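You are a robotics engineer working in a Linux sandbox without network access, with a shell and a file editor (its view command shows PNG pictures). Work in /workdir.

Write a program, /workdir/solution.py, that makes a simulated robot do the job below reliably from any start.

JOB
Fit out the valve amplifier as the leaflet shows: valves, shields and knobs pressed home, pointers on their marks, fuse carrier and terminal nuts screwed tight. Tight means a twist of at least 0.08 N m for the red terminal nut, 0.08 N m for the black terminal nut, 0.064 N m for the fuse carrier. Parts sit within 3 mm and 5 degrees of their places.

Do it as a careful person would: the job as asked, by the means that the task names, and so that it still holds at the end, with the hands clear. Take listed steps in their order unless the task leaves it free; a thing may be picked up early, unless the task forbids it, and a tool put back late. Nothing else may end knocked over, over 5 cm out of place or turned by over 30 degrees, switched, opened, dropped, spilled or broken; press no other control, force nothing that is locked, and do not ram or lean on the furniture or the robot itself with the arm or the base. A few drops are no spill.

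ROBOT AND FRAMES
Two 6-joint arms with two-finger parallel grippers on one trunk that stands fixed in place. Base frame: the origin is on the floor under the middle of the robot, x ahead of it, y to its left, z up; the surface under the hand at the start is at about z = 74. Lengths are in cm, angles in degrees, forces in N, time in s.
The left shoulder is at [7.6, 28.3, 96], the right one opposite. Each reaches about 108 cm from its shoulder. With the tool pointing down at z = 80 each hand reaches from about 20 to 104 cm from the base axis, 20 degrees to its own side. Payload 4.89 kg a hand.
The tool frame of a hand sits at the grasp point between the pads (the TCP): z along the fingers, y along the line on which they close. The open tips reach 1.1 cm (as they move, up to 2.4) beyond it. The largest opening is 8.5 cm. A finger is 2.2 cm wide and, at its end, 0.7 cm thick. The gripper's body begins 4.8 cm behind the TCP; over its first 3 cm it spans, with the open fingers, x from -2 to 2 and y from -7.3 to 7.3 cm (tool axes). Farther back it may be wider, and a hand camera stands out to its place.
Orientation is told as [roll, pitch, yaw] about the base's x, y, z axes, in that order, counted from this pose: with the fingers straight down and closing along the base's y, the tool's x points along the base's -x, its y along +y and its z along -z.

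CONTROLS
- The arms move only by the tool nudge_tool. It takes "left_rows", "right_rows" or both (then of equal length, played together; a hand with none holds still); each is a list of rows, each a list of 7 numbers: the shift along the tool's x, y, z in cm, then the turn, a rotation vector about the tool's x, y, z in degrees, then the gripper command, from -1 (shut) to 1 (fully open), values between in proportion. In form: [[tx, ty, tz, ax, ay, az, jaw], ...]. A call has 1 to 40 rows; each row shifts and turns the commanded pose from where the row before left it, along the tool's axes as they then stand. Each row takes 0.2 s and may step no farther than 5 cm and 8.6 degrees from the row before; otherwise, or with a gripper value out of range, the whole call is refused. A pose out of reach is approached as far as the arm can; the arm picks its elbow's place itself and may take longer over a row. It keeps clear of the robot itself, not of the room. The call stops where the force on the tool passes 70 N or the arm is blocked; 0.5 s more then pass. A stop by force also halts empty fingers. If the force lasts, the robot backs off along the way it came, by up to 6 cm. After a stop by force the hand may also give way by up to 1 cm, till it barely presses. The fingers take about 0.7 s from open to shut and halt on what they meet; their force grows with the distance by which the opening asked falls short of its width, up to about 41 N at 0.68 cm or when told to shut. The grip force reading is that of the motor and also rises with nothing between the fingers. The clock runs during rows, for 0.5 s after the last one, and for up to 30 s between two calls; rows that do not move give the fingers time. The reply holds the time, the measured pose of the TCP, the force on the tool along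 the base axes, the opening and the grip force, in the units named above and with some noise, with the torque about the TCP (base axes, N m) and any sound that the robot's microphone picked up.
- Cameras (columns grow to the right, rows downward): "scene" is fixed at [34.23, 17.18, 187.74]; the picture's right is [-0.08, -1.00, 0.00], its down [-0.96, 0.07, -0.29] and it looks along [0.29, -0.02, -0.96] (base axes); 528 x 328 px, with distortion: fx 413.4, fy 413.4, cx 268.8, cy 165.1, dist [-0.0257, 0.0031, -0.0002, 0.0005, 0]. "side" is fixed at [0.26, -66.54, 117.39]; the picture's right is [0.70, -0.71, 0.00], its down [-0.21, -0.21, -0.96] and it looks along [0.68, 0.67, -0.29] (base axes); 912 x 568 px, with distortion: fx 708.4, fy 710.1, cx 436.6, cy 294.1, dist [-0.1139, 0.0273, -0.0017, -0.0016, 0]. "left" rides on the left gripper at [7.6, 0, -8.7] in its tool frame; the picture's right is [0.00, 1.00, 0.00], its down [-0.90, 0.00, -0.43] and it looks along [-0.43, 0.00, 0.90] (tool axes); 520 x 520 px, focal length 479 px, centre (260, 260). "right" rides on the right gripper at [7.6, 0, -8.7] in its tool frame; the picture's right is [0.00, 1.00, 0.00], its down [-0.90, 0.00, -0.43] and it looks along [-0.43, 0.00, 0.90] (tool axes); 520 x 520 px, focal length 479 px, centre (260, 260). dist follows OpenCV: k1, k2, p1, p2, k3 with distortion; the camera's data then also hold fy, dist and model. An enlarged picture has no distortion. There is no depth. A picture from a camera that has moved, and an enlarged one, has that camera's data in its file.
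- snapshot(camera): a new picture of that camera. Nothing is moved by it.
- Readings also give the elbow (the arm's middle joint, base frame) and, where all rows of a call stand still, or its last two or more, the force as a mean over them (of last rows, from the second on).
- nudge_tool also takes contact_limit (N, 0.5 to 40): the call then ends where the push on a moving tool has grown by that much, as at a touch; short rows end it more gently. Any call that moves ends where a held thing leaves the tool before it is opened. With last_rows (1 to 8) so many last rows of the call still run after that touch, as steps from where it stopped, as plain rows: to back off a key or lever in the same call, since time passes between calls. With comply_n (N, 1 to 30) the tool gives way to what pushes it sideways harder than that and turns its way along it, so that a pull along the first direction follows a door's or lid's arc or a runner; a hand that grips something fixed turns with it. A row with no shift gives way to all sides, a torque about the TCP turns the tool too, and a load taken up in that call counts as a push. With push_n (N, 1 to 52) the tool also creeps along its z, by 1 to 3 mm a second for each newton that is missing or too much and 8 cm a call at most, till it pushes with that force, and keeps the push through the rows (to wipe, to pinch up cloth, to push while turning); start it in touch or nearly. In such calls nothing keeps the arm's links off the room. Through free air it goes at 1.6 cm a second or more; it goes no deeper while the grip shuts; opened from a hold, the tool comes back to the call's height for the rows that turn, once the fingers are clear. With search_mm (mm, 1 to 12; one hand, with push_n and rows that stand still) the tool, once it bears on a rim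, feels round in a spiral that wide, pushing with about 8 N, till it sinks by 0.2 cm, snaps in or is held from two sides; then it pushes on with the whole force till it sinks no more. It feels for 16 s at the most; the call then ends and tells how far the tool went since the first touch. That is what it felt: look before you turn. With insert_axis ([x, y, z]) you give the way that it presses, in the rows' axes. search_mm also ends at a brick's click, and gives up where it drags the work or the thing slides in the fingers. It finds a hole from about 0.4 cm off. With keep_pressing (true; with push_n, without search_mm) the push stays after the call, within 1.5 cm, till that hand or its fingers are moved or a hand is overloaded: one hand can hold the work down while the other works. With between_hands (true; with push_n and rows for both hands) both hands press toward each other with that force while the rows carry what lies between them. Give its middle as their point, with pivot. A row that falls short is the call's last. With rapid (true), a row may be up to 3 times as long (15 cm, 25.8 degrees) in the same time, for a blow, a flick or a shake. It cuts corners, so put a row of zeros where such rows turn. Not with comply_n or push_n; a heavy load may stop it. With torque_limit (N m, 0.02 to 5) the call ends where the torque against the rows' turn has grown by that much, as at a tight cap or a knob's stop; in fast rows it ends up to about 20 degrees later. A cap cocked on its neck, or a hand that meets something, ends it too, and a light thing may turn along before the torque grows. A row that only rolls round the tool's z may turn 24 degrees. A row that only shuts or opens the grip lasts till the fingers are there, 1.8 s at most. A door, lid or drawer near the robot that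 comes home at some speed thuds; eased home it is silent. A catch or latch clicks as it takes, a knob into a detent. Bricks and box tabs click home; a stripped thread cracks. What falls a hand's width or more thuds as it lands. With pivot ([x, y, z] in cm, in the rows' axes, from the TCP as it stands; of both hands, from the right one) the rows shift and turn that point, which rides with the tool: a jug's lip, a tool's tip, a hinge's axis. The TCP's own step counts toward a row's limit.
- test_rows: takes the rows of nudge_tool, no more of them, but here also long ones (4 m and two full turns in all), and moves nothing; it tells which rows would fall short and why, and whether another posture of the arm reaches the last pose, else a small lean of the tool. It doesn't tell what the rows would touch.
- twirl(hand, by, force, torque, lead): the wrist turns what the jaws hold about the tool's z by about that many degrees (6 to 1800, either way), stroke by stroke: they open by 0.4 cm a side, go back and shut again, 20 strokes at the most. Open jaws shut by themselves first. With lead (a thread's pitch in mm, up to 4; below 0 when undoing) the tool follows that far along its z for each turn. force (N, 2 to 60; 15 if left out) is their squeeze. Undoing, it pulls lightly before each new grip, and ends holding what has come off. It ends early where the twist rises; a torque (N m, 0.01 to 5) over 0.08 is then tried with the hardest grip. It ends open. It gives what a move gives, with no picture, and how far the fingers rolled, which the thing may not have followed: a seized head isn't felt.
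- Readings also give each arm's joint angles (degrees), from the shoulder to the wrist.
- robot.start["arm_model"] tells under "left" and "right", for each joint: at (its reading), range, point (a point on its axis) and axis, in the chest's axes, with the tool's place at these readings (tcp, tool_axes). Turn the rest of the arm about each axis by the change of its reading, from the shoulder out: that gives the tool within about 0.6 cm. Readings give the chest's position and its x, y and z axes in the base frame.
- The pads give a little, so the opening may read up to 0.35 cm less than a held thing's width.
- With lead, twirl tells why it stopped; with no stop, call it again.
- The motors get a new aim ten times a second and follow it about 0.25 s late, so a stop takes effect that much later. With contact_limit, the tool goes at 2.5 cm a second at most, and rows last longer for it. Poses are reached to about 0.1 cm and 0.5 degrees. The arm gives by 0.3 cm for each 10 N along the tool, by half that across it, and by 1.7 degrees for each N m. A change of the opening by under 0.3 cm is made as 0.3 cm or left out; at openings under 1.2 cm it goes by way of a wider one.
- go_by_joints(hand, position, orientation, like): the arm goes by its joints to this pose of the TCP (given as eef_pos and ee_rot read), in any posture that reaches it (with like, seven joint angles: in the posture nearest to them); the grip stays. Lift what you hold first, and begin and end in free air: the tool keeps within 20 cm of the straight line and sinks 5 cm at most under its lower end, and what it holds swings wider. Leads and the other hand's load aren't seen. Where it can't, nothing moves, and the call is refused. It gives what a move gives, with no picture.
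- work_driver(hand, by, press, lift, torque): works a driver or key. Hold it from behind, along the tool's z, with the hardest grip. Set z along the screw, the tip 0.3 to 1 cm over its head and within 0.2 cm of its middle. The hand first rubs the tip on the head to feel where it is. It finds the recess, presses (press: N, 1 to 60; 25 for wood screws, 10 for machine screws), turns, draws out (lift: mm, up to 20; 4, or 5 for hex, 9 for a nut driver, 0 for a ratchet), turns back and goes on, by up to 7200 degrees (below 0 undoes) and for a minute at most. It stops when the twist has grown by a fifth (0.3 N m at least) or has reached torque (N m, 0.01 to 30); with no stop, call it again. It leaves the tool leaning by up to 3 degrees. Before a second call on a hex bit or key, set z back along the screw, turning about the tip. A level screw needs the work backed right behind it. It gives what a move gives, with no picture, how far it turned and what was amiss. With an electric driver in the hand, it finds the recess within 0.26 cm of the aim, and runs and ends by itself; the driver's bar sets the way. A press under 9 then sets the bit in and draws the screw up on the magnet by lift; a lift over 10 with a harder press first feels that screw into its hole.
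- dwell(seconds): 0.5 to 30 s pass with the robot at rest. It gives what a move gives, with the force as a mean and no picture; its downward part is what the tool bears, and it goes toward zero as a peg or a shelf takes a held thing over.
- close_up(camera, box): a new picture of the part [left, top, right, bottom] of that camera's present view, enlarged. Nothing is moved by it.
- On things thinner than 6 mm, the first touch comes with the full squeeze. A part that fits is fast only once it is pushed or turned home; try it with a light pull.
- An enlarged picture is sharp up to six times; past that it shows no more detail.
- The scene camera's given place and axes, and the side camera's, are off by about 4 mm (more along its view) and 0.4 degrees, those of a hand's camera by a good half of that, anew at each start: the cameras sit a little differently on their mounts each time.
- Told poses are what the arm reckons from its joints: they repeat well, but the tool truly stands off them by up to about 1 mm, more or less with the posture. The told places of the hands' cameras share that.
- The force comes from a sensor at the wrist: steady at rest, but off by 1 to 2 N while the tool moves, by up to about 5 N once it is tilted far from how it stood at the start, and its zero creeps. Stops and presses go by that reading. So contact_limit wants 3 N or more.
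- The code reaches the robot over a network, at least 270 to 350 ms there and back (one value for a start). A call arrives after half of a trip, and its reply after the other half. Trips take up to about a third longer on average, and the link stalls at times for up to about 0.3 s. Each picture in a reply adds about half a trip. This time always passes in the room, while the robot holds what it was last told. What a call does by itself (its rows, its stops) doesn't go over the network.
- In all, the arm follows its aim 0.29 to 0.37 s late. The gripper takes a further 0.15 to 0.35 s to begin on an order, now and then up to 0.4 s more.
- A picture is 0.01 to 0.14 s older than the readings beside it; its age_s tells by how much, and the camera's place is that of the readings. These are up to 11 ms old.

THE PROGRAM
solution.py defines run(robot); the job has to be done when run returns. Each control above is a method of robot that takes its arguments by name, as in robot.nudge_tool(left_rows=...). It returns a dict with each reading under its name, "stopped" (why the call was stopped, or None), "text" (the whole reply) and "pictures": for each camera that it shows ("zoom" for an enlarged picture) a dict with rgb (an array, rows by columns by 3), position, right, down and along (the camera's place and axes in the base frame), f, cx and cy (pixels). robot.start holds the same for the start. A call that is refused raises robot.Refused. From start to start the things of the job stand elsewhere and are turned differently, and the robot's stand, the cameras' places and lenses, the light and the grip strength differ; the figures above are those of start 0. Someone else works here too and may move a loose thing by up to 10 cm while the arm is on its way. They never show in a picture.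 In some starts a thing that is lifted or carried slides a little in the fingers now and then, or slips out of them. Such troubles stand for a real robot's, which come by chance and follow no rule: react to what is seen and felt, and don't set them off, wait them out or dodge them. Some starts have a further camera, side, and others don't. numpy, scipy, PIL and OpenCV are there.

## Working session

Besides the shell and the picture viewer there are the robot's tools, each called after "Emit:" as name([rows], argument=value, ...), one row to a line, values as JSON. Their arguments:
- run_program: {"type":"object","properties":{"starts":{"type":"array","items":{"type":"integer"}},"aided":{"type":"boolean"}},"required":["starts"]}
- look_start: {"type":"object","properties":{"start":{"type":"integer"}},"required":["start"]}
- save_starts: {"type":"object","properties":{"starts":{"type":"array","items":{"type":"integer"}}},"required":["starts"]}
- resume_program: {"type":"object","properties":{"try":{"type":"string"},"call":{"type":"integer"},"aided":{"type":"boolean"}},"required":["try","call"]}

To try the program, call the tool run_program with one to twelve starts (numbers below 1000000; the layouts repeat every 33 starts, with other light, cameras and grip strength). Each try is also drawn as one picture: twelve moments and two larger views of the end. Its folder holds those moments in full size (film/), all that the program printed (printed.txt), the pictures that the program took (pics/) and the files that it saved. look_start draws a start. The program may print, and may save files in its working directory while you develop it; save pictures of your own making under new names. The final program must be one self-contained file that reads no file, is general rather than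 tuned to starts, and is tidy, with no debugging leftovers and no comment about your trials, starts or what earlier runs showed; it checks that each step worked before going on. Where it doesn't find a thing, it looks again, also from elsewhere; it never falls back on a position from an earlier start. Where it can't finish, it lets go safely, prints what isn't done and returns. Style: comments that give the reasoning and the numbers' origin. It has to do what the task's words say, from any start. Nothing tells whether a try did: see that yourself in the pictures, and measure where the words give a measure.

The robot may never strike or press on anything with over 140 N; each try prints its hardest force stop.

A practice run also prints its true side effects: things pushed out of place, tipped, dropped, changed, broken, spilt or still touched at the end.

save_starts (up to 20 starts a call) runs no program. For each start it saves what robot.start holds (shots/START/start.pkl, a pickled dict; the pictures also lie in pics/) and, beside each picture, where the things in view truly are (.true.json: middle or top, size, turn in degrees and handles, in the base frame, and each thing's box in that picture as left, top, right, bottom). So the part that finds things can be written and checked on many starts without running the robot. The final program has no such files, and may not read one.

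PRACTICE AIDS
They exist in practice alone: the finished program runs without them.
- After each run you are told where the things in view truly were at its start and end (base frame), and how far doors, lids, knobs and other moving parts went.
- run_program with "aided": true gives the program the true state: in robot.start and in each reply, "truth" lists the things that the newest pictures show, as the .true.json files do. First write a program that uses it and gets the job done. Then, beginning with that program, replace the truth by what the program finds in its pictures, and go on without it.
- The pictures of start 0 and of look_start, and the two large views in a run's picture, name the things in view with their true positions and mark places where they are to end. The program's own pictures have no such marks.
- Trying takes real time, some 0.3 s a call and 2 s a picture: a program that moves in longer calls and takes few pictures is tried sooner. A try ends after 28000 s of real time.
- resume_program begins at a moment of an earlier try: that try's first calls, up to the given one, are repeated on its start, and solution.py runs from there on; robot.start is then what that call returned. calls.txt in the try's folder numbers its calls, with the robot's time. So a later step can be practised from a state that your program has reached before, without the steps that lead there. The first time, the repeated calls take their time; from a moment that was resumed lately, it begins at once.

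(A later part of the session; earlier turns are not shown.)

Emit:
run_program(starts=[0,1,2,3,4,5,6,7,8,9,10,11])

```text
start 0: the program ran to its end; ended at 73 s after 40 calls; force stops 0; side effects: none; picture: runs/008_start0/film.png
truly, at the start (base frame, cm): rectifier valve middle [83.7, 47.1, 75.9], turned 115.0 degrees; power valve middle [74.0, 27.4, 76.4], turned -163.0 degrees; power valve middle [91.2, 35.2, 75.6], turned -39.0 degrees; power valve middle [79.0, -22.0, 79.9], turned -90.0 degrees; power valve middle [83.6, -34.8, 76.4], turned 170.0 degrees; small valve middle [69.0, 36.5, 79.0], turned -90.0 degrees; valve shield middle [61.4, 36.0, 76.2], turned 91.0 degrees; small valve middle [69.0, -22.0, 79.0], turned -90.0 degrees; valve shield middle [76.8, -36.8, 76.2], turned -69.0 degrees; pointer knob middle [56.3, -11.6, 75.7], turned 32.0 degrees; pointer knob middle [50.0, 2.4, 74.9], turned -155.0 degrees; pointer knob middle [60.9, -30.8, 75.7], turned -122.0 degrees; red terminal nut middle [50.6, 27.6, 74.7], turned 7.0 degrees; black terminal nut middle [61.2, 25.7, 75.5], turned -51.0 degrees; fuse carrier middle [62.6, 47.4, 74.9], turned 93.0 degrees; teal recital t-shirt middle [63.9, 59.0, 77.5], its own corners (two of the hem, then the upper outer ends) [[55.8, 59.5, 74.2], [63.4, 61.3, 74.1], [65.5, 49.1, 74.1], [57.9, 66.3, 74.3]], the middle of its top edge [73.1, 53.7, 74.2], 17% lying open
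truly, at the end (base frame, cm): rectifier valve middle [83.7, 47.1, 75.9], turned 115.0 degrees; power valve middle [74.0, 27.4, 76.4], turned -163.0 degrees; power valve middle [91.2, 35.2, 75.6], turned -39.0 degrees; power valve middle [79.0, -22.0, 79.9], turned -90.0 degrees; power valve middle [83.6, -34.8, 76.4], turned 170.0 degrees; small valve middle [69.0, 36.5, 79.0], turned -90.0 degrees; valve shield middle [61.4, 36.0, 76.2], turned 91.0 degrees; small valve middle [69.0, -22.0, 79.0], turned -90.0 degrees; valve shield middle [76.8, -36.8, 76.2], turned -69.0 degrees; pointer knob middle [56.3, -11.6, 75.7], turned 32.0 degrees; pointer knob middle [50.0, 2.4, 74.9], turned -155.0 degrees; pointer knob middle [60.9, -30.8, 75.7], turned -122.0 degrees; red terminal nut middle [50.6, 27.6, 74.7], turned 7.0 degrees; black terminal nut middle [61.2, 25.7, 75.5], turned -51.0 degrees; fuse carrier middle [62.6, 47.4, 74.9], turned 93.0 degrees; yellow patch plug middle [34.7, 70.9, 74.7], turned -90.0 degrees
.07 -0.08 -0.13]
left 9.6 [ 0.01  0.08 -0.01] [-0.1  -0.04 -0.15] [ 14.62  30.35  78.35 106.03  83.15  14.24]
   cam off [-0.03 -0.06 -0.02] [0.01 0.12 0.04]
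left 13.8 [ 0.08 -0.07 -0.06] [-0.   -0.15  0.1 ] [ 30.85  42.31  65.97  99.12 121.23 -54.87]
   cam off [-0.11 -0.   -0.01] [ 0.14  0.   -0.06]
left 20.8 [-0.06 -0.05 -0.03] [ 0.07 -0.18  0.19] [-11.58  28.48 114.63 148.56  32.88  82.03]
   cam off [-0.03 -0.    0.06] [-0.07 -0.02 -0.08]
left 23.6 [-0.07  0.06  0.15] [-0.29  0.13 -0.04] [-16.11  21.37  93.78 130.36  57.56 107.54]
   cam off [0.03 0.03 0.09] [-0.02 -0.06 -0.01]
left 26.0 [ 0.08  0.02 -0.1 ] [0.19 0.15 0.12] [-27.2   25.93  82.06 115.97  55.32  94.5 ]
   cam off [0.08 0.03 0.1 ] [-0.13 -0.06 -0.04]
left 28.2 [-0.08 -0.05 -0.02] [-0.16 -0.29 -0.09] [-28.88  13.95  91.77 106.26  64.49  91.24]
   cam off [ 0.11 -0.02  0.08] [-0.23  0.24 -0.07]
left 30.9 [0.01 0.03 0.02] [-0.04 -0.19  0.09] [-37.65 -19.25 122.18  99.3   64.73  81.53]
   cam off [ 0.03 -0.04 -0.  ] [-0.12  0.05  0.05]
left 33.7 [-0.04 -0.02 -0.09] [0.43 0.4  0.03] [-23.91  -8.79 128.63 126.29  52.85  64.47]
   cam off [ 0.03  0.01 -0.01] [-0.05 -0.07 -0.14]
right 41.1 [ 0.01  0.06 -0.19] [-0.11  0.11 -0.18] [18.05 17.53 80.8  73.92 82.33 16.39]
   cam off [ 0.   -0.15  0.08] [ 0.05  0.04 -0.02]
right 43.9 [-0.03 -0.08  0.  ] [-0.12 -0.32  0.08] [24.7  39.74 61.93 95.25 93.61 25.12]
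   cam off [ 0.06 -0.1   0.08] [-0.01  0.11  0.01]
right 47.9 [-0.05  0.04 -0.05] [ 0.    0.27 -0.01] [ 34.04  47.42  56.3   92.69 120.67 -51.21]
   cam off [0.07 0.07 0.06] [-0.13 -0.02 -0.02]
right 54.9 [ 0.06 -0.03  0.13] [-0.08  0.18  0.26] [ -6.23  30.74 113.75 157.98  33.76  91.65]
   cam off [-0.1  -0.03 -0.06] [ 0.09 -0.1  -0.04]
right 57.6 [-0.07 -0.01 -0.08] [-0.15 -0.06 -0.06] [-11.41  21.69  94.08 133.77  58.9  112.84]
   cam off [-0.13 -0.03 -0.06] [ 0.12  0.02 -0.06]
right 60.0 [-0.07 -0.08  0.11] [ 0.16  0.16 -0.2 ] [-23.12  24.69  84.64 120.05  55.99  99.38]
   cam off [-0.06 -0.03  0.01] [0.03 0.03 0.01]
right 62.2 [ 0.06 -0.02 -0.07] [ 0.21 -0.39  0.18] [-24.31  12.56  94.1  109.37  64.62  96.29]
   cam off [-0.11 -0.    0.01] [-0.02 -0.11 -0.1 ]
right 65.0 [-0.    0.08  0.09] [0.1  0.11 0.  ] [-30.43 -20.86 124.08 103.01  64.49  89.52]
   cam off [-0.12  0.   -0.04] [ 0.04 -0.14 -0.07]
right 67.8 [-0.06 -0.04 -0.08] [-0.33  0.1  -0.35] [-16.58  -7.8  129.4  133.43  54.01  73.5 ]
   cam off [-0.11 -0.06 -0.06] [ 0.13 -0.03 -0.05]
real 78.64665055274963 cpu 1.15493866 robot 72.1

start 1: the program ran to its end; ended at 78 s after 40 calls; force stops 0; side effects: none; picture: runs/008_start1/film.png
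truly, at the start (base frame, cm): rectifier valve middle [101.7, 38.1, 75.9], turned -34.0 degrees; power valve middle [94.6, 29.8, 76.4], turned 170.0 degrees; power valve middle [84.0, 33.5, 76.4], turned 162.0 degrees; power valve middle [91.8, -30.3, 76.4], turned -98.0 degrees; power valve middle [103.0, -23.2, 75.6], turned 148.0 degrees; small valve middle [79.0, 41.5, 79.0], turned -90.0 degrees; valve shield middle [67.5, 28.6, 76.2], turned -36.0 degrees; small valve middle [79.0, -17.0, 79.0], turned -90.0 degrees; valve shield middle [77.0, -21.8, 76.2], turned 35.0 degrees; pointer knob middle [60.2, -0.9, 74.9], turned 7.0 degrees; pointer knob middle [64.1, -16.0, 75.7], turned -70.0 degrees; pointer knob middle [73.1, -27.5, 75.7], turned -163.0 degrees; red terminal nut middle [61.0, 16.9, 74.9], turned -88.0 degrees; black terminal nut middle [60.6, 22.9, 74.7], turned 13.0 degrees; fuse carrier middle [82.1, 37.7, 75.7], turned 169.0 degrees; teal recital t-shirt middle [73.9, 64.0, 77.5], its own corners (two of the hem, then the upper outer ends) [[65.8, 64.5, 74.2], [73.4, 66.3, 74.1], [75.5, 54.1, 74.1], [67.9, 71.3, 74.3]], the middle of its top edge [83.1, 58.7, 74.2], 17% lying open
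truly, at the end (base frame, cm): rectifier valve middle [101.7, 38.1, 75.9], turned -34.0 degrees; power valve middle [94.6, 29.8, 76.4], turned 170.0 degrees; power valve middle [84.0, 33.5, 76.4], turned 162.0 degrees; power valve middle [91.8, -30.3, 76.4], turned -98.0 degrees; power valve middle [103.0, -23.2, 75.6], turned 148.0 degrees; small valve middle [79.0, 41.5, 79.0], turned -90.0 degrees; valve shield middle [67.5, 28.6, 76.2], turned -36.0 degrees; small valve middle [79.0, -17.0, 79.0], turned -90.0 degrees; valve shield middle [77.0, -21.8, 76.2], turned 35.0 degrees; pointer knob middle [60.2, -0.9, 74.9], turned 7.0 degrees; pointer knob middle [64.1, -16.0, 75.7], turned -70.0 degrees; pointer knob middle [73.1, -27.5, 75.7], turned -163.0 degrees; red terminal nut middle [61.0, 16.9, 74.9], turned -88.0 degrees; black terminal nut middle [60.6, 22.9, 74.7], turned 13.0 degrees; fuse carrier middle [82.1, 37.7, 75.7], turned 169.0 degrees; yellow patch plug middle [44.7, 75.9, 74.7], turned -90.0 degrees
14 -0.18]
left 10.3 [ 0.01  0.07 -0.03] [ 0.18 -0.02  0.05] [ 8.5  38.98 64.01 99.59 83.47  8.08]
   cam off [-0.01 -0.07  0.01] [-0.07 -0.07 -0.08]
left 14.8 [ 0.01 -0.04 -0.02] [ 0.1  -0.02 -0.04] [ 23.84  48.01  56.83  99.99 122.08 -63.05]
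   cam off [-0.07  0.02 -0.03] [ 0.    0.04 -0.12]
left 22.0 [-0.08  0.03  0.04] [ 0.01 -0.15 -0.01] [-15.19  36.19  98.   134.04  32.71  75.38]
   cam off [ 0.02 -0.04  0.03] [ 0.02 -0.08 -0.1 ]
left 25.0 [-0.02 -0.02  0.04] [-0.25  0.04  0.05] [-18.51  33.97  73.98 121.66  56.96 104.78]
   cam off [-0.03  0.03 -0.01] [ 0.09 -0.05 -0.03]
left 27.6 [-0.01 -0.02  0.01] [0.14 0.16 0.2 ] [-27.76  41.37  57.02 105.97  55.25  93.82]
   cam off [0.04 0.02 0.03] [ 0.06 -0.01 -0.07]
left 30.3 [0.06 0.11 0.01] [-0.11 -0.19 -0.18] [-29.36  28.85  70.79  99.94  64.49  90.7 ]
   cam off [ 0.04 -0.    0.04] [-0.01  0.23 -0.12]
left 33.3 [-0.04 -0.1   0.09] [-0.04  0.11  0.09] [-33.74   7.01  96.12  88.28  69.01  53.49]
   cam off [ 0.01 -0.07  0.04] [ 0.12  0.14 -0.04]
left 36.3 [ 0.02 -0.05 -0.01] [ 0.04 -0.21  0.14] [-21.52  10.78 101.55 108.79  61.3   33.85]
   cam off [-0.02  0.    0.  ] [-0.04 -0.02 -0.14]
right 43.7 [-0.02  0.03  0.01] [-0.1   0.21 -0.  ] [20.61 33.48 57.48 66.89 81.28 18.74]
   cam off [-0.01 -0.09  0.06] [ 0.04  0.03 -0.08]
right 46.8 [ 0.01 -0.02 -0.03] [ 0.21 -0.23  0.03] [20.58 50.62 43.75 92.42 82.91 20.24]
   cam off [ 0.05 -0.12  0.05] [-0.07  0.01 -0.14]
right 51.2 [-0.05 -0.03  0.02] [-0.18 -0.09 -0.32] [ 36.67  58.39  40.7   95.75 127.5  -48.42]
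   cam off [-0.07  0.02  0.09] [ 0.13  0.41 -0.17]
right 58.7 [ 0.06 -0.03 -0.02] [-0.15 -0.01 -0.06] [  0.    41.61  95.21 158.89  35.67 102.08]
   cam off [-0.07 -0.04 -0.03] [-0.04 -0.04 -0.09]
right 61.8 [0.06 0.   0.01] [0.04 0.12 0.12] [ -5.25  33.78  76.26 131.4   60.98 119.55]
   cam off [-0.08 -0.07 -0.02] [ 0.02  0.08 -0.08]
right 64.4 [-0.01  0.04 -0.01] [-0.25  0.34 -0.02] [-16.16  35.53  68.8  119.51  57.55 107.49]
   cam off [-0.16 -0.02 -0.02] [-0.08  0.01 -0.07]
right 66.8 [-0.02  0.02 -0.04] [ 0.14 -0.59 -0.09] [-16.24  23.07  80.98 110.52  65.27 105.18]
   cam off [-0.08 -0.02  0.01] [-0.05 -0.04 -0.12]
right 69.8 [-0.02 -0.02  0.05] [-0.31  0.11 -0.18] [-16.2    1.53 103.93  97.88  65.57  72.16]
   cam off [-0.09 -0.02 -0.  ] [-0.02 -0.08 -0.15]
right 73.0 [ 0.06  0.06 -0.06] [-0.25  0.03  0.1 ] [  6.88  14.1   97.1  120.61  75.03  63.61]
   cam off [-0.06 -0.13 -0.05] [-0.01  0.08 -0.  ]
real 98.11890006065369 cpu 1.23258776 robot 77.0

start 2: the program ran to its end; ended at 73 s after 40 calls; force stops 0; side effects: none; picture: runs/008_start2/film.png
truly, at the start (base frame, cm): rectifier valve middle [93.5, 19.5, 80.2], turned 25.0 degrees; power valve middle [93.4, 26.7, 76.4], turned -151.0 degrees; power valve middle [89.0, 11.0, 79.9], turned -90.0 degrees; power valve middle [87.8, -49.1, 76.4], turned 137.0 degrees; power valve middle [80.1, -55.6, 75.9], turned 132.0 degrees; small valve middle [79.0, 21.5, 79.0], turned -90.0 degrees; valve shield middle [64.8, 12.6, 76.2], turned -6.0 degrees; small valve middle [79.0, -37.0, 79.0], turned -90.0 degrees; valve shield middle [89.5, -54.4, 75.9], turned -33.0 degrees; pointer knob middle [56.6, -34.7, 74.9], turned 13.0 degrees; pointer knob middle [65.0, -36.2, 75.7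], turned 149.0 degrees; pointer knob middle [70.3, -47.8, 75.7], turned 37.0 degrees; red terminal nut middle [68.2, 6.0, 75.5], turned -105.0 degrees; black terminal nut middle [66.9, -2.3, 75.5], turned 48.0 degrees; fuse carrier middle [73.4, 22.6, 75.7], turned 119.0 degrees; duster middle [77.7, -64.2, 75.6], its own corners [[90.3, -56.3, 74.0], [81.9, -62.3, 74.1], [71.4, -70.9, 74.1], [83.9, -67.9, 75.8]], 27% lying open
truly, at the end (base frame, cm): rectifier valve middle [93.5, 19.5, 80.2], turned 25.0 degrees; power valve middle [93.4, 26.7, 76.4], turned -151.0 degrees; power valve middle [89.0, 11.0, 79.9], turned -90.0 degrees; power valve middle [87.8, -49.1, 76.4], turned 137.0 degrees; power valve middle [80.1, -55.6, 75.9], turned 132.0 degrees; small valve middle [79.0, 21.5, 79.0], turned -90.0 degrees; valve shield middle [64.8, 12.6, 76.2], turned -6.0 degrees; small valve middle [79.0, -37.0, 79.0], turned -90.0 degrees; valve shield middle [89.5, -54.4, 75.9], turned -33.0 degrees; pointer knob middle [56.6, -34.7, 74.9], turned 13.0 degrees; pointer knob middle [65.0, -36.2, 75.7], turned 149.0 degrees; pointer knob middle [70.3, -47.8, 75.7], turned 37.0 degrees; red terminal nut middle [68.2, 6.0, 75.5], turned -105.0 degrees; black terminal nut middle [66.9, -2.3, 75.5], turned 48.0 degrees; fuse carrier middle [73.4, 22.6, 75.7], turned 119.0 degrees; yellow patch plug middle [44.7, 55.9, 74.7], turned -90.0 degrees
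0.07] [ 0.03 -0.11 -0.06]
left 8.5 [-0.01  0.05 -0.02] [-0.41 -0.23 -0.03] [22.46 56.64 32.53 87.46 82.85 22.13]
   cam off [ 0.03 -0.05 -0.03] [-0.11 -0.11 -0.08]
left 12.8 [-0.05 -0.05 -0.06] [ 0.08 -0.27  0.24] [ 37.98  66.61  24.27  86.55 127.41 -46.76]
   cam off [-0.04 -0.02 -0.07] [-0.    0.19  0.06]
left 20.2 [0.09 0.07 0.05] [ 0.02 -0.16 -0.32] [  2.95  44.27  90.96 160.96  36.87 106.63]
   cam off [0.01 0.03 0.05] [ 0.05 -0.08  0.01]
left 23.1 [ 0.02  0.   -0.03] [0.24 0.06 0.21] [ -2.3   36.52  72.08 131.44  62.09 122.66]
   cam off [0.02 0.06 0.01] [ 0.12 -0.11 -0.06]
left 25.7 [-0.02  0.02  0.02] [-0.09  0.23 -0.05] [-13.11  37.71  65.63 120.35  58.39 110.94]
   cam off [-0.01  0.04 -0.01] [ 0.11 -0.03 -0.03]
left 28.0 [-0.03 -0.02 -0.04] [-0.1  -0.09  0.  ] [-13.    25.2   78.26 111.4   65.68 108.71]
   cam off [-0.01  0.03  0.01] [ 0.08  0.05 -0.09]
left 31.1 [-0.02 -0.06 -0.  ] [ 0.1  -0.09 -0.  ] [-12.28   3.84 101.97 100.01  65.11  76.44]
   cam off [-0.01 -0.01 -0.02] [ 0.07 -0.14 -0.14]
left 34.0 [0.05 0.04 0.05] [ 0.14  0.15 -0.03] [  9.91  17.45  92.9  120.55  75.55  66.7 ]
   cam off [0.   0.06 0.02] [ 0.05 -0.13 -0.11]
right 41.3 [-0.03  0.04 -0.08] [-0.01  0.01 -0.18] [ 3.32 22.94 73.09 70.56 88.57  3.  ]
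   cam off [0.   0.02 0.03] [-0.02  0.01  0.03]
right 44.2 [-0.    0.02  0.05] [-0.02 -0.21  0.17] [12.01 43.04 56.45 94.03 94.92 12.47]
   cam off [0.06 0.05 0.06] [-0.21 -0.08 -0.02]
right 48.3 [-0.02  0.04  0.  ] [-0.1   0.01 -0.31] [ 21.29  46.63  59.78 103.16 122.26 -66.06]
   cam off [-0.07  0.08  0.  ] [ 0.1  -0.1   0.01]
right 55.1 [ 0.04 -0.06  0.05] [-0.18 -0.19  0.12] [-17.85  36.82  95.36 127.9   32.82  70.46]
   cam off [-0.05 -0.09  0.03] [-0.01  0.04 -0.09]
right 58.1 [0.03 0.01 0.01] [-0.21  0.13  0.04] [-20.99  35.56  70.95 118.63  56.41 101.88]
   cam off [-0.03 -0.09  0.  ] [-0.01  0.16  0.02]
right 60.6 [-0.11  0.02 -0.01] [ 0.41 -0.05 -0.14] [-29.89  44.11  51.86 102.09  54.99  91.25]
   cam off [-0.07 -0.07 -0.01] [ 0.01  0.12 -0.04]
right 62.9 [-0.02 -0.07  0.04] [-0.09 -0.19  0.18] [-31.54  31.19  66.9   97.35  64.5   88.29]
   cam off [-0.03 -0.06  0.04] [-0.03 -0.01 -0.06]
right 65.8 [0.05 0.04 0.02] [-0.16  0.21 -0.09] [-36.09   9.29  93.27  86.85  69.63  51.08]
   cam off [ 0.02 -0.05  0.07] [-0.02  0.01 -0.07]
right 68.7 [ 0.03  0.01 -0.  ] [-0.17  0.04  0.06] [-24.39  12.37  99.16 106.43  61.52  30.59]
   cam off [ 0.05 -0.05  0.03] [-0.08  0.05  0.  ]
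real 89.96927833557129 cpu 1.24553712 robot 72.2

start 3: the program ran to its end; ended at 73 s after 40 calls; force stops 0; side effects: none; picture: runs/008_start3/film.png
truly, at the start (base frame, cm): rectifier valve middle [89.2, 30.0, 75.9], turned -17.0 degrees; power valve middle [84.7, 40.6, 76.3], turned 152.0 degrees; power valve middle [79.0, 26.0, 79.9], turned -90.0 degrees; power valve middle [86.6, -22.6, 76.0], turned -117.0 degrees; power valve middle [81.7, -34.5, 76.4], turned -89.0 degrees; small valve middle [69.0, 36.5, 79.0], turned -90.0 degrees; valve shield middle [53.1, 29.1, 76.2], turned 80.0 degrees; small valve middle [69.0, -22.0, 79.0], turned -90.0 degrees; valve shield middle [72.0, -31.0, 76.2], turned -124.0 degrees; pointer knob middle [50.4, -14.5, 74.9], turned 75.0 degrees; pointer knob middle [56.1, -7.3, 75.7], turned 173.0 degrees; pointer knob middle [63.5, -34.7, 75.7], turned 112.0 degrees; red terminal nut middle [62.4, 27.8, 75.5], turned -172.0 degrees; black terminal nut middle [53.6, 12.0, 75.5], turned -30.0 degrees; fuse carrier middle [70.9, 40.0, 75.7], turned -120.0 degrees; amplifier chassis middle [73.0, 3.0, 80.5], turned -90.0 degrees
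truly, at the end (base frame, cm): rectifier valve middle [89.2, 30.0, 75.9], turned -17.0 degrees; power valve middle [84.7, 40.6, 76.3], turned 152.0 degrees; power valve middle [79.0, 26.0, 79.9], turned -90.0 degrees; power valve middle [86.6, -22.6, 76.0], turned -117.0 degrees; power valve middle [81.7, -34.5, 76.4], turned -89.0 degrees; small valve middle [69.0, 36.5, 79.0], turned -90.0 degrees; valve shield middle [53.1, 29.1, 76.2], turned 80.0 degrees; small valve middle [69.0, -22.0, 79.0], turned -90.0 degrees; valve shield middle [72.0, -31.0, 76.2], turned -124.0 degrees; pointer knob middle [50.4, -14.5, 74.9], turned 75.0 degrees; pointer knob middle [56.1, -7.3, 75.7], turned 173.0 degrees; pointer knob middle [63.5, -34.7, 75.7], turned 112.0 degrees; red terminal nut middle [62.4, 27.8, 75.5], turned -172.0 degrees; black terminal nut middle [53.6, 12.0, 75.5], turned -30.0 degrees; fuse carrier middle [70.9, 40.0, 75.7], turned -120.0 degrees; yellow patch plug middle [34.7, 70.9, 74.7], turned -90.0 degrees
0.04 -0.  ] [-0.09 -0.03 -0.05]
left 8.1 [ 0.06  0.09 -0.01] [-0.01 -0.35  0.22] [21.32 36.52 67.41 97.74 93.98 21.76]
   cam off [ 0.01 -0.07  0.01] [-0.2  -0.03 -0.06]
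left 12.3 [-0.04  0.03 -0.04] [0.15 0.26 0.1 ] [ 31.02  43.24  64.28  98.27 121.2  -54.68]
   cam off [-0.06 -0.01 -0.05] [0.11 0.01 0.02]
left 19.4 [0.01 0.01 0.08] [ 0.09 -0.08 -0.1 ] [-10.95  29.14 113.81 149.36  32.95  83.18]
   cam off [-0.02 -0.    0.08] [-0.14 -0.05  0.03]
left 22.3 [-0.01 -0.04  0.03] [-0.15 -0.16  0.07] [-15.22  22.43  92.41 130.59  57.8  108.56]
   cam off [0.03 0.06 0.01] [-0.07 -0.16  0.09]
left 24.9 [-0.06  0.02  0.08] [-0.01  0.25  0.11] [-26.14  27.11  80.48 116.28  55.48  95.77]
   cam off [0.04 0.04 0.06] [-0.11 -0.08  0.08]
left 27.2 [0.05 0.03 0.03] [-0.24 -0.09  0.09] [-27.9   15.27  90.21 106.47  64.51  92.32]
   cam off [0.04 0.05 0.05] [-0.13  0.01  0.05]
left 30.1 [-0.03  0.1   0.01] [ 0.14  0.01 -0.09] [-36.49 -17.62 121.27 100.56  64.66  82.81]
   cam off [0.05 0.02 0.01] [-0.06  0.    0.09]
left 33.1 [-0.06 -0.06 -0.02] [ 0.18  0.11 -0.13] [-22.9   -7.49 127.79 127.51  52.97  65.74]
   cam off [0.04 0.04 0.03] [-0.06 -0.1  -0.05]
right 40.8 [-0.14  0.02  0.08] [-0.14  0.21  0.09] [17.98 17.58 80.74 73.9  82.36 16.33]
   cam off [ 0.06 -0.05  0.09] [-0.01  0.14  0.05]
right 43.7 [-0.04  0.    0.  ] [ 0.18 -0.12  0.06] [24.28 39.57 62.23 95.41 93.65 24.71]
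   cam off [0.1  0.02 0.09] [-0.11  0.08  0.07]
right 47.9 [ 0.03 -0.03 -0.04] [-0.05 -0.04 -0.04] [ 33.65  47.09  56.96  93.24 120.74 -51.65]
   cam off [-0.    0.13  0.02] [-0.06 -0.12  0.06]
right 55.0 [-0.06  0.03  0.06] [-0.11  0.13  0.12] [ -6.75  30.64 113.62 157.    33.65  90.75]
   cam off [-0.04 -0.1  -0.01] [ 0.08  0.03 -0.02]
right 58.0 [ 0.03 -0.1  -0.11] [-0.09 -0.15 -0.16] [-12.15  21.35  94.46 133.38  58.68 112.01]
   cam off [-0.1  -0.12 -0.03] [ 0.12  0.09 -0.01]
right 60.5 [-0.06 -0.01  0.02] [-0.05  0.24 -0.03] [-23.95  24.24  85.16 119.57  55.84  98.39]
   cam off [-0.06 -0.09  0.04] [0.04 0.03 0.02]
right 62.8 [-0.02  0.09 -0.01] [ 0.09 -0.39 -0.18] [-25.    11.98  94.74 109.1   64.59  95.54]
   cam off [-0.11 -0.05  0.03] [ 0.07 -0.12 -0.04]
right 65.7 [-0.01 -0.07 -0.03] [ 0.09  0.01 -0.18] [-30.93 -21.55 124.43 102.43  64.49  88.97]
   cam off [-0.08 -0.08 -0.02] [ 0.06 -0.09 -0.01]
right 69.2 [-0.08  0.04 -0.06] [-0.37  0.1   0.23] [  0.34  -0.2  112.93 120.35  74.06  56.9 ]
   cam off [ 0.01 -0.11 -0.03] [0.1  0.09 0.13]
real 87.93839716911316 cpu 1.26993245 robot 72.8

start 4: the program ran to its end; ended at 72 s after 40 calls; force stops 0; side effects: none; picture: runs/008_start4/film.png
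truly, at the start (base frame, cm): rectifier valve middle [90.1, 25.7, 75.9], turned -156.0 degrees; power valve middle [86.8, 39.8, 75.6], turned 110.0 degrees; power valve middle [74.0, 37.2, 76.4], turned -159.0 degrees; power valve middle [65.0, -48.2, 75.6], turned 112.0 degrees; power valve middle [86.7, -33.7, 76.0], turned -121.0 degrees; small valve middle [69.0, 31.5, 79.0], turned -90.0 degrees; valve shield middle [59.1, 28.7, 76.2], turned 101.0 degrees; small valve middle [69.0, -27.0, 79.0], turned -90.0 degrees; valve shield middle [83.8, -39.2, 76.2], turned 57.0 degrees; pointer knob middle [50.8, -15.3, 74.9], turned -19.0 degrees; pointer knob middle [50.1, -3.1, 74.9], turned 104.0 degrees; pointer knob middle [61.1, -34.4, 75.7], turned -15.0 degrees; red terminal nut middle [53.6, 29.0, 75.5], turned -117.0 degrees; black terminal nut middle [50.0, 4.9, 74.9], turned 91.0 degrees; fuse carrier middle [65.9, 34.5, 75.7], turned -72.0 degrees; amplifier chassis middle [73.0, -2.0, 80.5], turned -90.0 degrees
truly, at the end (base frame, cm): rectifier valve middle [90.1, 25.7, 75.9], turned -156.0 degrees; power valve middle [86.8, 39.8, 75.6], turned 110.0 degrees; power valve middle [74.0, 37.2, 76.4], turned -159.0 degrees; power valve middle [65.0, -48.2, 75.6], turned 112.0 degrees; power valve middle [86.7, -33.7, 76.0], turned -121.0 degrees; small valve middle [69.0, 31.5, 79.0], turned -90.0 degrees; valve shield middle [59.1, 28.7, 76.2], turned 101.0 degrees; small valve middle [69.0, -27.0, 79.0], turned -90.0 degrees; valve shield middle [83.8, -39.2, 76.2], turned 57.0 degrees; pointer knob middle [50.8, -15.3, 74.9], turned -19.0 degrees; pointer knob middle [50.1, -3.1, 74.9], turned 104.0 degrees; pointer knob middle [61.1, -34.4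, 75.7], turned -15.0 degrees; red terminal nut middle [53.6, 29.0, 75.5], turned -117.0 degrees; black terminal nut middle [50.0, 4.9, 74.9], turned 91.0 degrees; fuse carrier middle [65.9, 34.5, 75.7], turned -72.0 degrees; yellow patch plug middle [34.7, 65.9, 74.7], turned -90.0 degrees
[ 0.09 -0.13  0.16]
left 8.1 [-0.03 -0.06 -0.09] [ 0.12 -0.21 -0.17] [23.91 40.24 61.08 94.96 93.69 24.34]
   cam off [-0.08  0.   -0.03] [-0.17 -0.12  0.04]
left 12.1 [-0.01  0.04  0.08] [ 0.05 -0.01 -0.13] [ 33.24  47.66  55.97  93.07 120.82 -52.13]
   cam off [-0.07  0.04 -0.02] [-0.04  0.11  0.14]
left 19.2 [-0.02 -0.04 -0.07] [-0.06 -0.14 -0.26] [ -6.89  31.22 112.41 156.16  33.62  90.5 ]
   cam off [-0.02 -0.04  0.04] [0.07 0.01 0.09]
left 22.1 [-0.08  0.08 -0.08] [ 0.03 -0.04  0.23] [-11.94  22.71  92.51 132.92  58.74 112.26]
   cam off [ 0.04 -0.04 -0.  ] [ 0.08 -0.07  0.09]
left 24.5 [-0.04 -0.01  0.06] [ 0.03 -0.04  0.23] [-23.43  25.96  82.69 119.17  55.93  99.01]
   cam off [ 0.02 -0.04  0.03] [ 0.1  -0.04  0.08]
left 27.0 [0.08 0.   0.05] [-0.31 -0.09 -0.18] [-24.63  13.85  92.45 108.85  64.61  95.95]
   cam off [ 0.04 -0.07  0.05] [0.07 0.15 0.05]
left 29.9 [-0.02  0.08  0.01] [-0.14  0.21  0.09] [-30.73 -19.26 123.05 103.45  64.49  89.19]
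   cam off [ 0.06 -0.03  0.05] [ 0.01 -0.02  0.11]
left 32.7 [-0.05 -0.07  0.05] [ 0.28 -0.28  0.24] [-17.24  -6.58 128.24 133.01  53.88  72.69]
   cam off [-0.04 -0.04  0.03] [ 0.13 -0.06  0.01]
right 40.0 [-0.15  0.02  0.04] [0.11 0.21 0.18] [13.78 15.78 82.99 73.9  84.11 12.48]
   cam off [-0.05 -0.15  0.03] [-0.08  0.07  0.09]
right 42.9 [ 0.01 -0.06 -0.11] [-0.   -0.24 -0.13] [21.34 37.31 66.09 97.21 93.98 21.78]
   cam off [ 0.   -0.11  0.01] [-0.14  0.01  0.06]
right 46.9 [-0.03 -0.02  0.07] [-0.3   0.08  0.03] [ 30.97  43.99  62.95  97.72 121.21 -54.73]
   cam off [0.06 0.   0.1 ] [ 0.08 -0.02  0.11]
right 53.6 [0.05 0.03 0.09] [-0.13  0.15  0.07] [-10.64  29.67 113.02 149.58  32.98  83.76]
   cam off [-0.17 -0.04 -0.05] [-0.06  0.12 -0.02]
right 56.4 [-0.   -0.09 -0.04] [-0.04  0.16 -0.2 ] [-15.2   22.58  92.19 130.53  57.8  108.58]
   cam off [-0.12 -0.01 -0.01] [0.01 0.17 0.1 ]
right 58.9 [-0.05 -0.02 -0.01] [-0.04  0.06 -0.21] [-26.24  26.96  80.69 116.27  55.46  95.65]
   cam off [-0.13  0.02 -0.02] [-0.01  0.13  0.1 ]
right 61.1 [-0.04 -0.01 -0.07] [ 0.37 -0.19  0.27] [-27.8   14.96  90.62 106.63  64.51  92.43]
   cam off [-0.1   0.08  0.  ] [-0.11 -0.06  0.08]
right 64.0 [ 0.03 -0.    0.1 ] [-0.21  0.11 -0.18] [-35.77 -18.   121.61 100.86  64.63  83.61]
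   cam off [-0.13  0.06  0.01] [-0.03  0.05  0.02]
right 66.9 [-0.05  0.03  0.05] [-0.13 -0.2   0.08] [-22.35  -7.18 127.65 128.08  53.04  66.41]
   cam off [-0.2  -0.01 -0.07] [0.05 0.05 0.04]
real 92.07305312156677 cpu 1.21529625 robot 71.1

start 5: the program ran to its end; ended at 73 s after 40 calls; force stops 0; side effects: none; picture: runs/008_start5/film.png
truly, at the start (base frame, cm): rectifier valve middle [89.0, 18.0, 80.5], turned -90.0 degrees; power valve middle [97.5, 29.1, 75.6], turned -11.0 degrees; power valve middle [101.2, 13.2, 75.6], turned 144.0 degrees; power valve middle [77.1, -53.4, 76.1], turned 1.0 degrees; power valve middle [97.6, -45.0, 76.0], turned 95.0 degrees; small valve middle [79.0, 21.5, 79.0], turned -90.0 degrees; valve shield middle [64.7, 21.7, 76.2], turned 81.0 degrees; small valve middle [79.0, -37.0, 79.0], turned -90.0 degrees; valve shield middle [90.3, -49.1, 76.2], turned 74.0 degrees; pointer knob middle [60.3, -20.7, 75.2], turned 98.0 degrees; pointer knob middle [63.4, -40.6, 75.7], turned 70.0 degrees; pointer knob middle [71.0, -41.1, 75.7], turned 102.0 degrees; red terminal nut middle [67.3, -0.3, 75.5], turned -145.0 degrees; black terminal nut middle [71.9, 12.1, 75.5], turned 43.0 degrees; fuse carrier middle [82.6, 21.1, 75.7], turned -144.0 degrees
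truly, at the end (base frame, cm): rectifier valve middle [89.0, 18.0, 80.5], turned -90.0 degrees; power valve middle [97.5, 29.1, 75.6], turned -11.0 degrees; power valve middle [101.2, 13.2, 75.6], turned 144.0 degrees; power valve middle [77.1, -53.4, 76.1], turned 1.0 degrees; power valve middle [97.6, -45.0, 76.0], turned 95.0 degrees; small valve middle [79.0, 21.5, 79.0], turned -90.0 degrees; valve shield middle [64.7, 21.7, 76.2], turned 81.0 degrees; small valve middle [79.0, -37.0, 79.0], turned -90.0 degrees; valve shield middle [90.3, -49.1, 76.2], turned 74.0 degrees; pointer knob middle [60.3, -20.7, 75.2], turned 98.0 degrees; pointer knob middle [63.4, -40.6, 75.7], turned 70.0 degrees; pointer knob middle [71.0, -41.1, 75.7], turned 102.0 degrees; red terminal nut middle [67.3, -0.3, 75.5], turned -145.0 degrees; black terminal nut middle [71.9, 12.1, 75.5], turned 43.0 degrees; fuse carrier middle [82.6, 21.1, 75.7], turned -144.0 degrees; yellow patch plug middle [44.7, 55.9, 74.7], turned -90.0 degrees
] [ 0.01 -0.14 -0.03]
left 8.2 [-0.04  0.02 -0.06] [-0.02 -0.42  0.09] [22.62 54.75 36.12 89.18 82.84 22.29]
   cam off [0.03 0.02 0.05] [-0.28  0.02  0.  ]
left 12.5 [ 0.   -0.06 -0.01] [ 0.37 -0.02  0.16] [ 38.28  64.59  28.24  88.27 127.39 -46.39]
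   cam off [ 0.05 -0.07 -0.  ] [ 0.02  0.07 -0.1 ]
left 19.9 [-0.01  0.12  0.01] [-0.05 -0.01  0.06] [  2.9   43.43  92.68 161.79  36.85 106.56]
   cam off [-0.03  0.   -0.04] [ 0.07 -0.03 -0.05]
left 22.8 [-0.05  0.01  0.03] [ 0.21  0.03 -0.03] [ -2.42  35.29  74.11 132.19  62.05 122.53]
   cam off [-0.06  0.04 -0.05] [ 0.09 -0.05 -0.03]
left 25.4 [ 0.04  0.01 -0.07] [ 0.26 -0.08 -0.1 ] [-13.37  36.39  67.81 121.05  58.32 110.65]
   cam off [-0.08  0.03 -0.01] [-0.02 -0.05 -0.11]
left 27.8 [-0.08 -0.08 -0.03] [-0.59 -0.29  0.18] [-13.27  23.95  80.06 111.83  65.64 108.43]
   cam off [-0.08 -0.02  0.01] [-0.02  0.11  0.03]
left 30.9 [ 0.02 -0.04  0.09] [0.16 0.11 0.09] [-12.58   2.58 103.27  99.92  65.14  76.11]
   cam off [-0.07  0.02 -0.02] [ 0.04  0.13 -0.04]
left 33.9 [-0.08  0.01 -0.01] [ 0.24  0.25 -0.06] [  9.97  16.35  94.38 120.94  75.56  66.76]
   cam off [-0.08  0.01 -0.05] [ 0.11 -0.09 -0.1 ]
right 41.0 [-0.01  0.01  0.02] [-0.13  0.01 -0.36] [ 3.42 21.82 74.68 71.03 88.53  3.09]
   cam off [-0.11  0.04 -0.  ] [-0.03  0.07  0.  ]
right 44.0 [0.03 0.08 0.01] [0.38 0.08 0.04] [12.21 41.85 58.53 94.9  94.91 12.67]
   cam off [-0.05  0.12 -0.01] [-0.1   0.07 -0.03]
right 48.1 [-0.03 -0.04  0.03] [-0.2   0.11  0.19] [ 21.58  45.61  61.58 103.75 122.25 -65.72]
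   cam off [-0.13 -0.03 -0.04] [ 0.06 -0.02 -0.05]
right 54.8 [-0.02 -0.02  0.1 ] [0.09 0.13 0.12] [-18.    35.93  96.96 128.37  32.83  70.19]
   cam off [-0.    0.    0.12] [-0.02  0.01 -0.07]
right 57.8 [ 0.04  0.03 -0.03] [-0.19  0.15 -0.12] [-21.14  34.42  72.81 119.25  56.38 101.71]
   cam off [ 0.03 -0.07  0.1 ] [-0.16  0.14  0.04]
right 60.3 [-0.06 -0.06  0.05] [0.24 0.02 0.11] [-30.1   42.77  54.17 102.91  54.97  90.99]
   cam off [ 0.06 -0.04  0.12] [ 0.04  0.01 -0.03]
right 62.6 [-0.1   0.    0.03] [-0.07 -0.29 -0.27] [-31.81  30.05  68.63  97.82  64.5   88.  ]
   cam off [0.05 0.03 0.1 ] [-0.01 -0.12 -0.09]
right 65.6 [ 0.03 -0.03 -0.06] [-0.39  0.31  0.18] [-36.53   8.26  94.43  86.83  69.75  50.62]
   cam off [0.04 0.03 0.05] [-0.01  0.16  0.01]
right 68.5 [ 0.04 -0.01  0.04] [ 0.2  -0.09  0.11] [-24.66  11.29 100.46 106.51  61.54  30.29]
   cam off [-0.01  0.08  0.06] [0.04 0.08 0.13]
real 82.68043446540833 cpu 1.272653869 robot 72.1

start 6: the program ran to its end; ended at 70 s after 40 calls; force stops 0; side effects: none; picture: runs/008_start6/film.png
truly, at the start (base frame, cm): rectifier valve middle [94.1, 33.2, 76.7], turned 168.0 degrees; power valve middle [93.2, 43.2, 75.6], turned 162.0 degrees; power valve middle [102.8, 18.1, 75.6], turned -39.0 degrees; power valve middle [85.5, -43.2, 76.2], turned -161.0 degrees; power valve middle [97.3, -39.3, 75.6], turned 10.0 degrees; small valve middle [79.0, 31.5, 79.0], turned -90.0 degrees; valve shield middle [67.4, 29.7, 76.2], turned 20.0 degrees; small valve middle [79.0, -27.0, 79.0], turned -90.0 degrees; valve shield middle [94.9, -29.3, 76.2], turned 100.0 degrees; pointer knob middle [60.1, -11.7, 74.9], turned 107.0 degrees; pointer knob middle [63.2, -5.5, 75.7], turned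 -147.0 degrees; pointer knob middle [72.9, -39.2, 75.7], turned 88.0 degrees; red terminal nut middle [69.1, 8.2, 75.5], turned 153.0 degrees; black terminal nut middle [62.9, 23.7, 75.5], turned -21.0 degrees; fuse carrier middle [79.5, 20.1, 75.7], turned -127.0 degrees; teal recital t-shirt middle [73.9, 54.0, 77.5], its own corners (two of the hem, then the upper outer ends) [[65.8, 54.5, 74.2], [73.4, 56.3, 74.1], [75.5, 44.1, 74.1], [67.8, 61.3, 74.3]], the middle of its top edge [83.1, 48.7, 74.2], 17% lying open
truly, at the end (base frame, cm): rectifier valve middle [94.1, 33.2, 76.7], turned 168.0 degrees; power valve middle [93.2, 43.2, 75.6], turned 162.0 degrees; power valve middle [102.8, 18.1, 75.6], turned -39.0 degrees; power valve middle [85.5, -43.2, 76.2], turned -161.0 degrees; power valve middle [97.3, -39.3, 75.6], turned 10.0 degrees; small valve middle [79.0, 31.5, 79.0], turned -90.0 degrees; valve shield middle [67.4, 29.7, 76.2], turned 20.0 degrees; small valve middle [79.0, -27.0, 79.0], turned -90.0 degrees; valve shield middle [94.9, -29.3, 76.2], turned 100.0 degrees; pointer knob middle [60.1, -11.7, 74.9], turned 107.0 degrees; pointer knob middle [63.2, -5.5, 75.7], turned -147.0 degrees; pointer knob middle [72.9, -39.2, 75.7], turned 88.0 degrees; red terminal nut middle [69.1, 8.2, 75.5], turned 153.0 degrees; black terminal nut middle [62.9, 23.7, 75.5], turned -21.0 degrees; fuse carrier middle [79.5, 20.1, 75.7], turned -127.0 degrees; yellow patch plug middle [44.7, 65.9, 74.7], turned -90.0 degrees
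  -0.05] [ 0.12 -0.1  -0.08]
left 7.8 [-0.   -0.   -0.08] [-0.14 -0.29  0.38] [16.25 47.55 49.21 94.28 83.08 15.88]
   cam off [-0.07  0.04 -0.02] [-0.02  0.02  0.03]
left 12.0 [-0.01  0.02  0.06] [-0.05 -0.1  -0.15] [ 30.22  63.19  26.95  81.37 121.32 -55.6 ]
   cam off [0.03 0.   0.03] [ 0.06  0.04 -0.06]
left 19.2 [ 0.01 -0.02 -0.11] [ 0.16 -0.12 -0.21] [ -5.29  40.45  95.04 150.34  33.99  93.29]
   cam off [-0.05 -0.02 -0.08] [ 0.01 -0.05 -0.06]
left 22.0 [-0.12  0.14 -0.02] [-0.22 -0.03  0.31] [ -9.81  35.08  73.49 127.47  59.41 114.61]
   cam off [-0.03 -0.06  0.01] [ 0.1  -0.08 -0.03]
left 24.5 [ 0.06 -0.03 -0.03] [-0.04 -0.18 -0.09] [-20.05  38.96  62.45 114.13  56.61 102.99]
   cam off [-0.06 -0.05 -0.03] [-0.   -0.05  0.01]
left 26.7 [ 0.02 -0.06  0.03] [ 0.13 -0.09 -0.27] [-20.71  26.34  75.64 106.39  64.85 100.27]
   cam off [-0.05 -0.1  -0.02] [-0.06  0.1   0.03]
left 29.5 [ 0.03 -0.02  0.11] [0.07 0.11 0.27] [-22.35   4.46 100.12  94.3   66.53  65.5 ]
   cam off [-0.11 -0.07 -0.03] [0.05 0.08 0.01]
left 32.2 [ 0.03 -0.05 -0.01] [ 0.3  -0.   -0.15] [-10.01  12.15 101.62 116.56  61.23  46.98]
   cam off [-0.09  0.02 -0.03] [ 0.02 -0.04 -0.09]
right 38.8 [ 0.03 -0.05 -0.01] [-0.06  0.11 -0.09] [11.36 27.6  66.36 68.89 85.13 10.28]
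   cam off [-0.15 -0.   -0.06] [0.04 0.1  0.03]
right 41.7 [0.   0.04 0.01] [ 0.18 -0.22  0.07] [18.51 50.37 43.18 87.56 94.28 18.95]
   cam off [-0.16  0.02  0.1 ] [-0.14 -0.08  0.01]
right 45.6 [ 0.05 -0.01 -0.01] [-0.3  -0.02  0.04] [ 27.28  55.78  41.75  90.54 121.73 -59.01]
   cam off [-0.05 -0.07 -0.02] [0.1  0.   0.04]
right 52.6 [-0.08 -0.08  0.07] [-0.17  0.01 -0.11] [ -9.68  38.81  95.99 143.16  33.11  85.5 ]
   cam off [-0.04  0.1   0.06] [-0.04  0.04  0.05]
right 55.4 [-0.12 -0.09  0.02] [-0.09  0.15 -0.12] [-13.75  34.89  73.22 124.74  58.21 110.23]
   cam off [0.01 0.06 0.1 ] [0.   0.12 0.02]
right 57.8 [-0.08  0.01 -0.01] [ 0.18 -0.19  0.17] [-23.57  40.31  59.56 110.3   55.9   98.85]
   cam off [0.   0.08 0.13] [0.03 0.07 0.06]
right 59.9 [-0.    0.12 -0.02] [ 0.13 -0.09 -0.27] [-24.61  27.64  73.22 103.42  64.61  95.97]
   cam off [0.04 0.09 0.02] [-0.04 -0.09 -0.  ]
right 62.8 [-0.01  0.03  0.06] [-0.04  0.01  0.09] [-27.39   5.68  98.24  91.54  67.52  60.14]
   cam off [-0.07  0.12  0.  ] [-0.01  0.05 -0.  ]
right 65.6 [-0.01 -0.04 -0.  ] [-0.2  -0.09  0.11] [-15.11  11.74 101.34 113.07  61.1   41.16]
   cam off [-0.14  0.14  0.04] [ 0.05 -0.03  0.06]
real 85.60715818405151 cpu 1.18592389 robot 69.0

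start 7: the program ran to its end; ended at 71 s after 40 calls; force stops 0; side effects: none; picture: runs/008_start7/film.png
truly, at the start (base frame, cm): rectifier valve middle [95.4, 35.4, 76.2], turned 152.0 degrees; power valve middle [95.6, 17.3, 76.2], turned -89.0 degrees; power valve middle [93.9, 25.3, 79.6], turned 26.0 degrees; power valve middle [97.8, -40.9, 75.6], turned -16.0 degrees; power valve middle [79.4, -36.3, 76.4], turned 175.0 degrees; small valve middle [79.0, 26.5, 79.0], turned -90.0 degrees; valve shield middle [70.8, 20.0, 76.2], turned 11.0 degrees; small valve middle [79.0, -32.0, 79.0], turned -90.0 degrees; valve shield middle [91.3, -44.6, 76.2], turned 96.0 degrees; pointer knob middle [67.7, -7.2, 75.7], turned -97.0 degrees; pointer knob middle [62.6, -26.1, 75.7], turned 29.0 degrees; pointer knob middle [71.6, -46.4, 75.7], turned -167.0 degrees; red terminal nut middle [68.2, 10.3, 75.5], turned 88.0 degrees; black terminal nut middle [58.0, 6.0, 74.7], turned -73.0 degrees; fuse carrier middle [58.8, 30.2, 74.9], turned -109.0 degrees; amplifier chassis middle [83.0, -7.0, 80.5], turned -90.0 degrees
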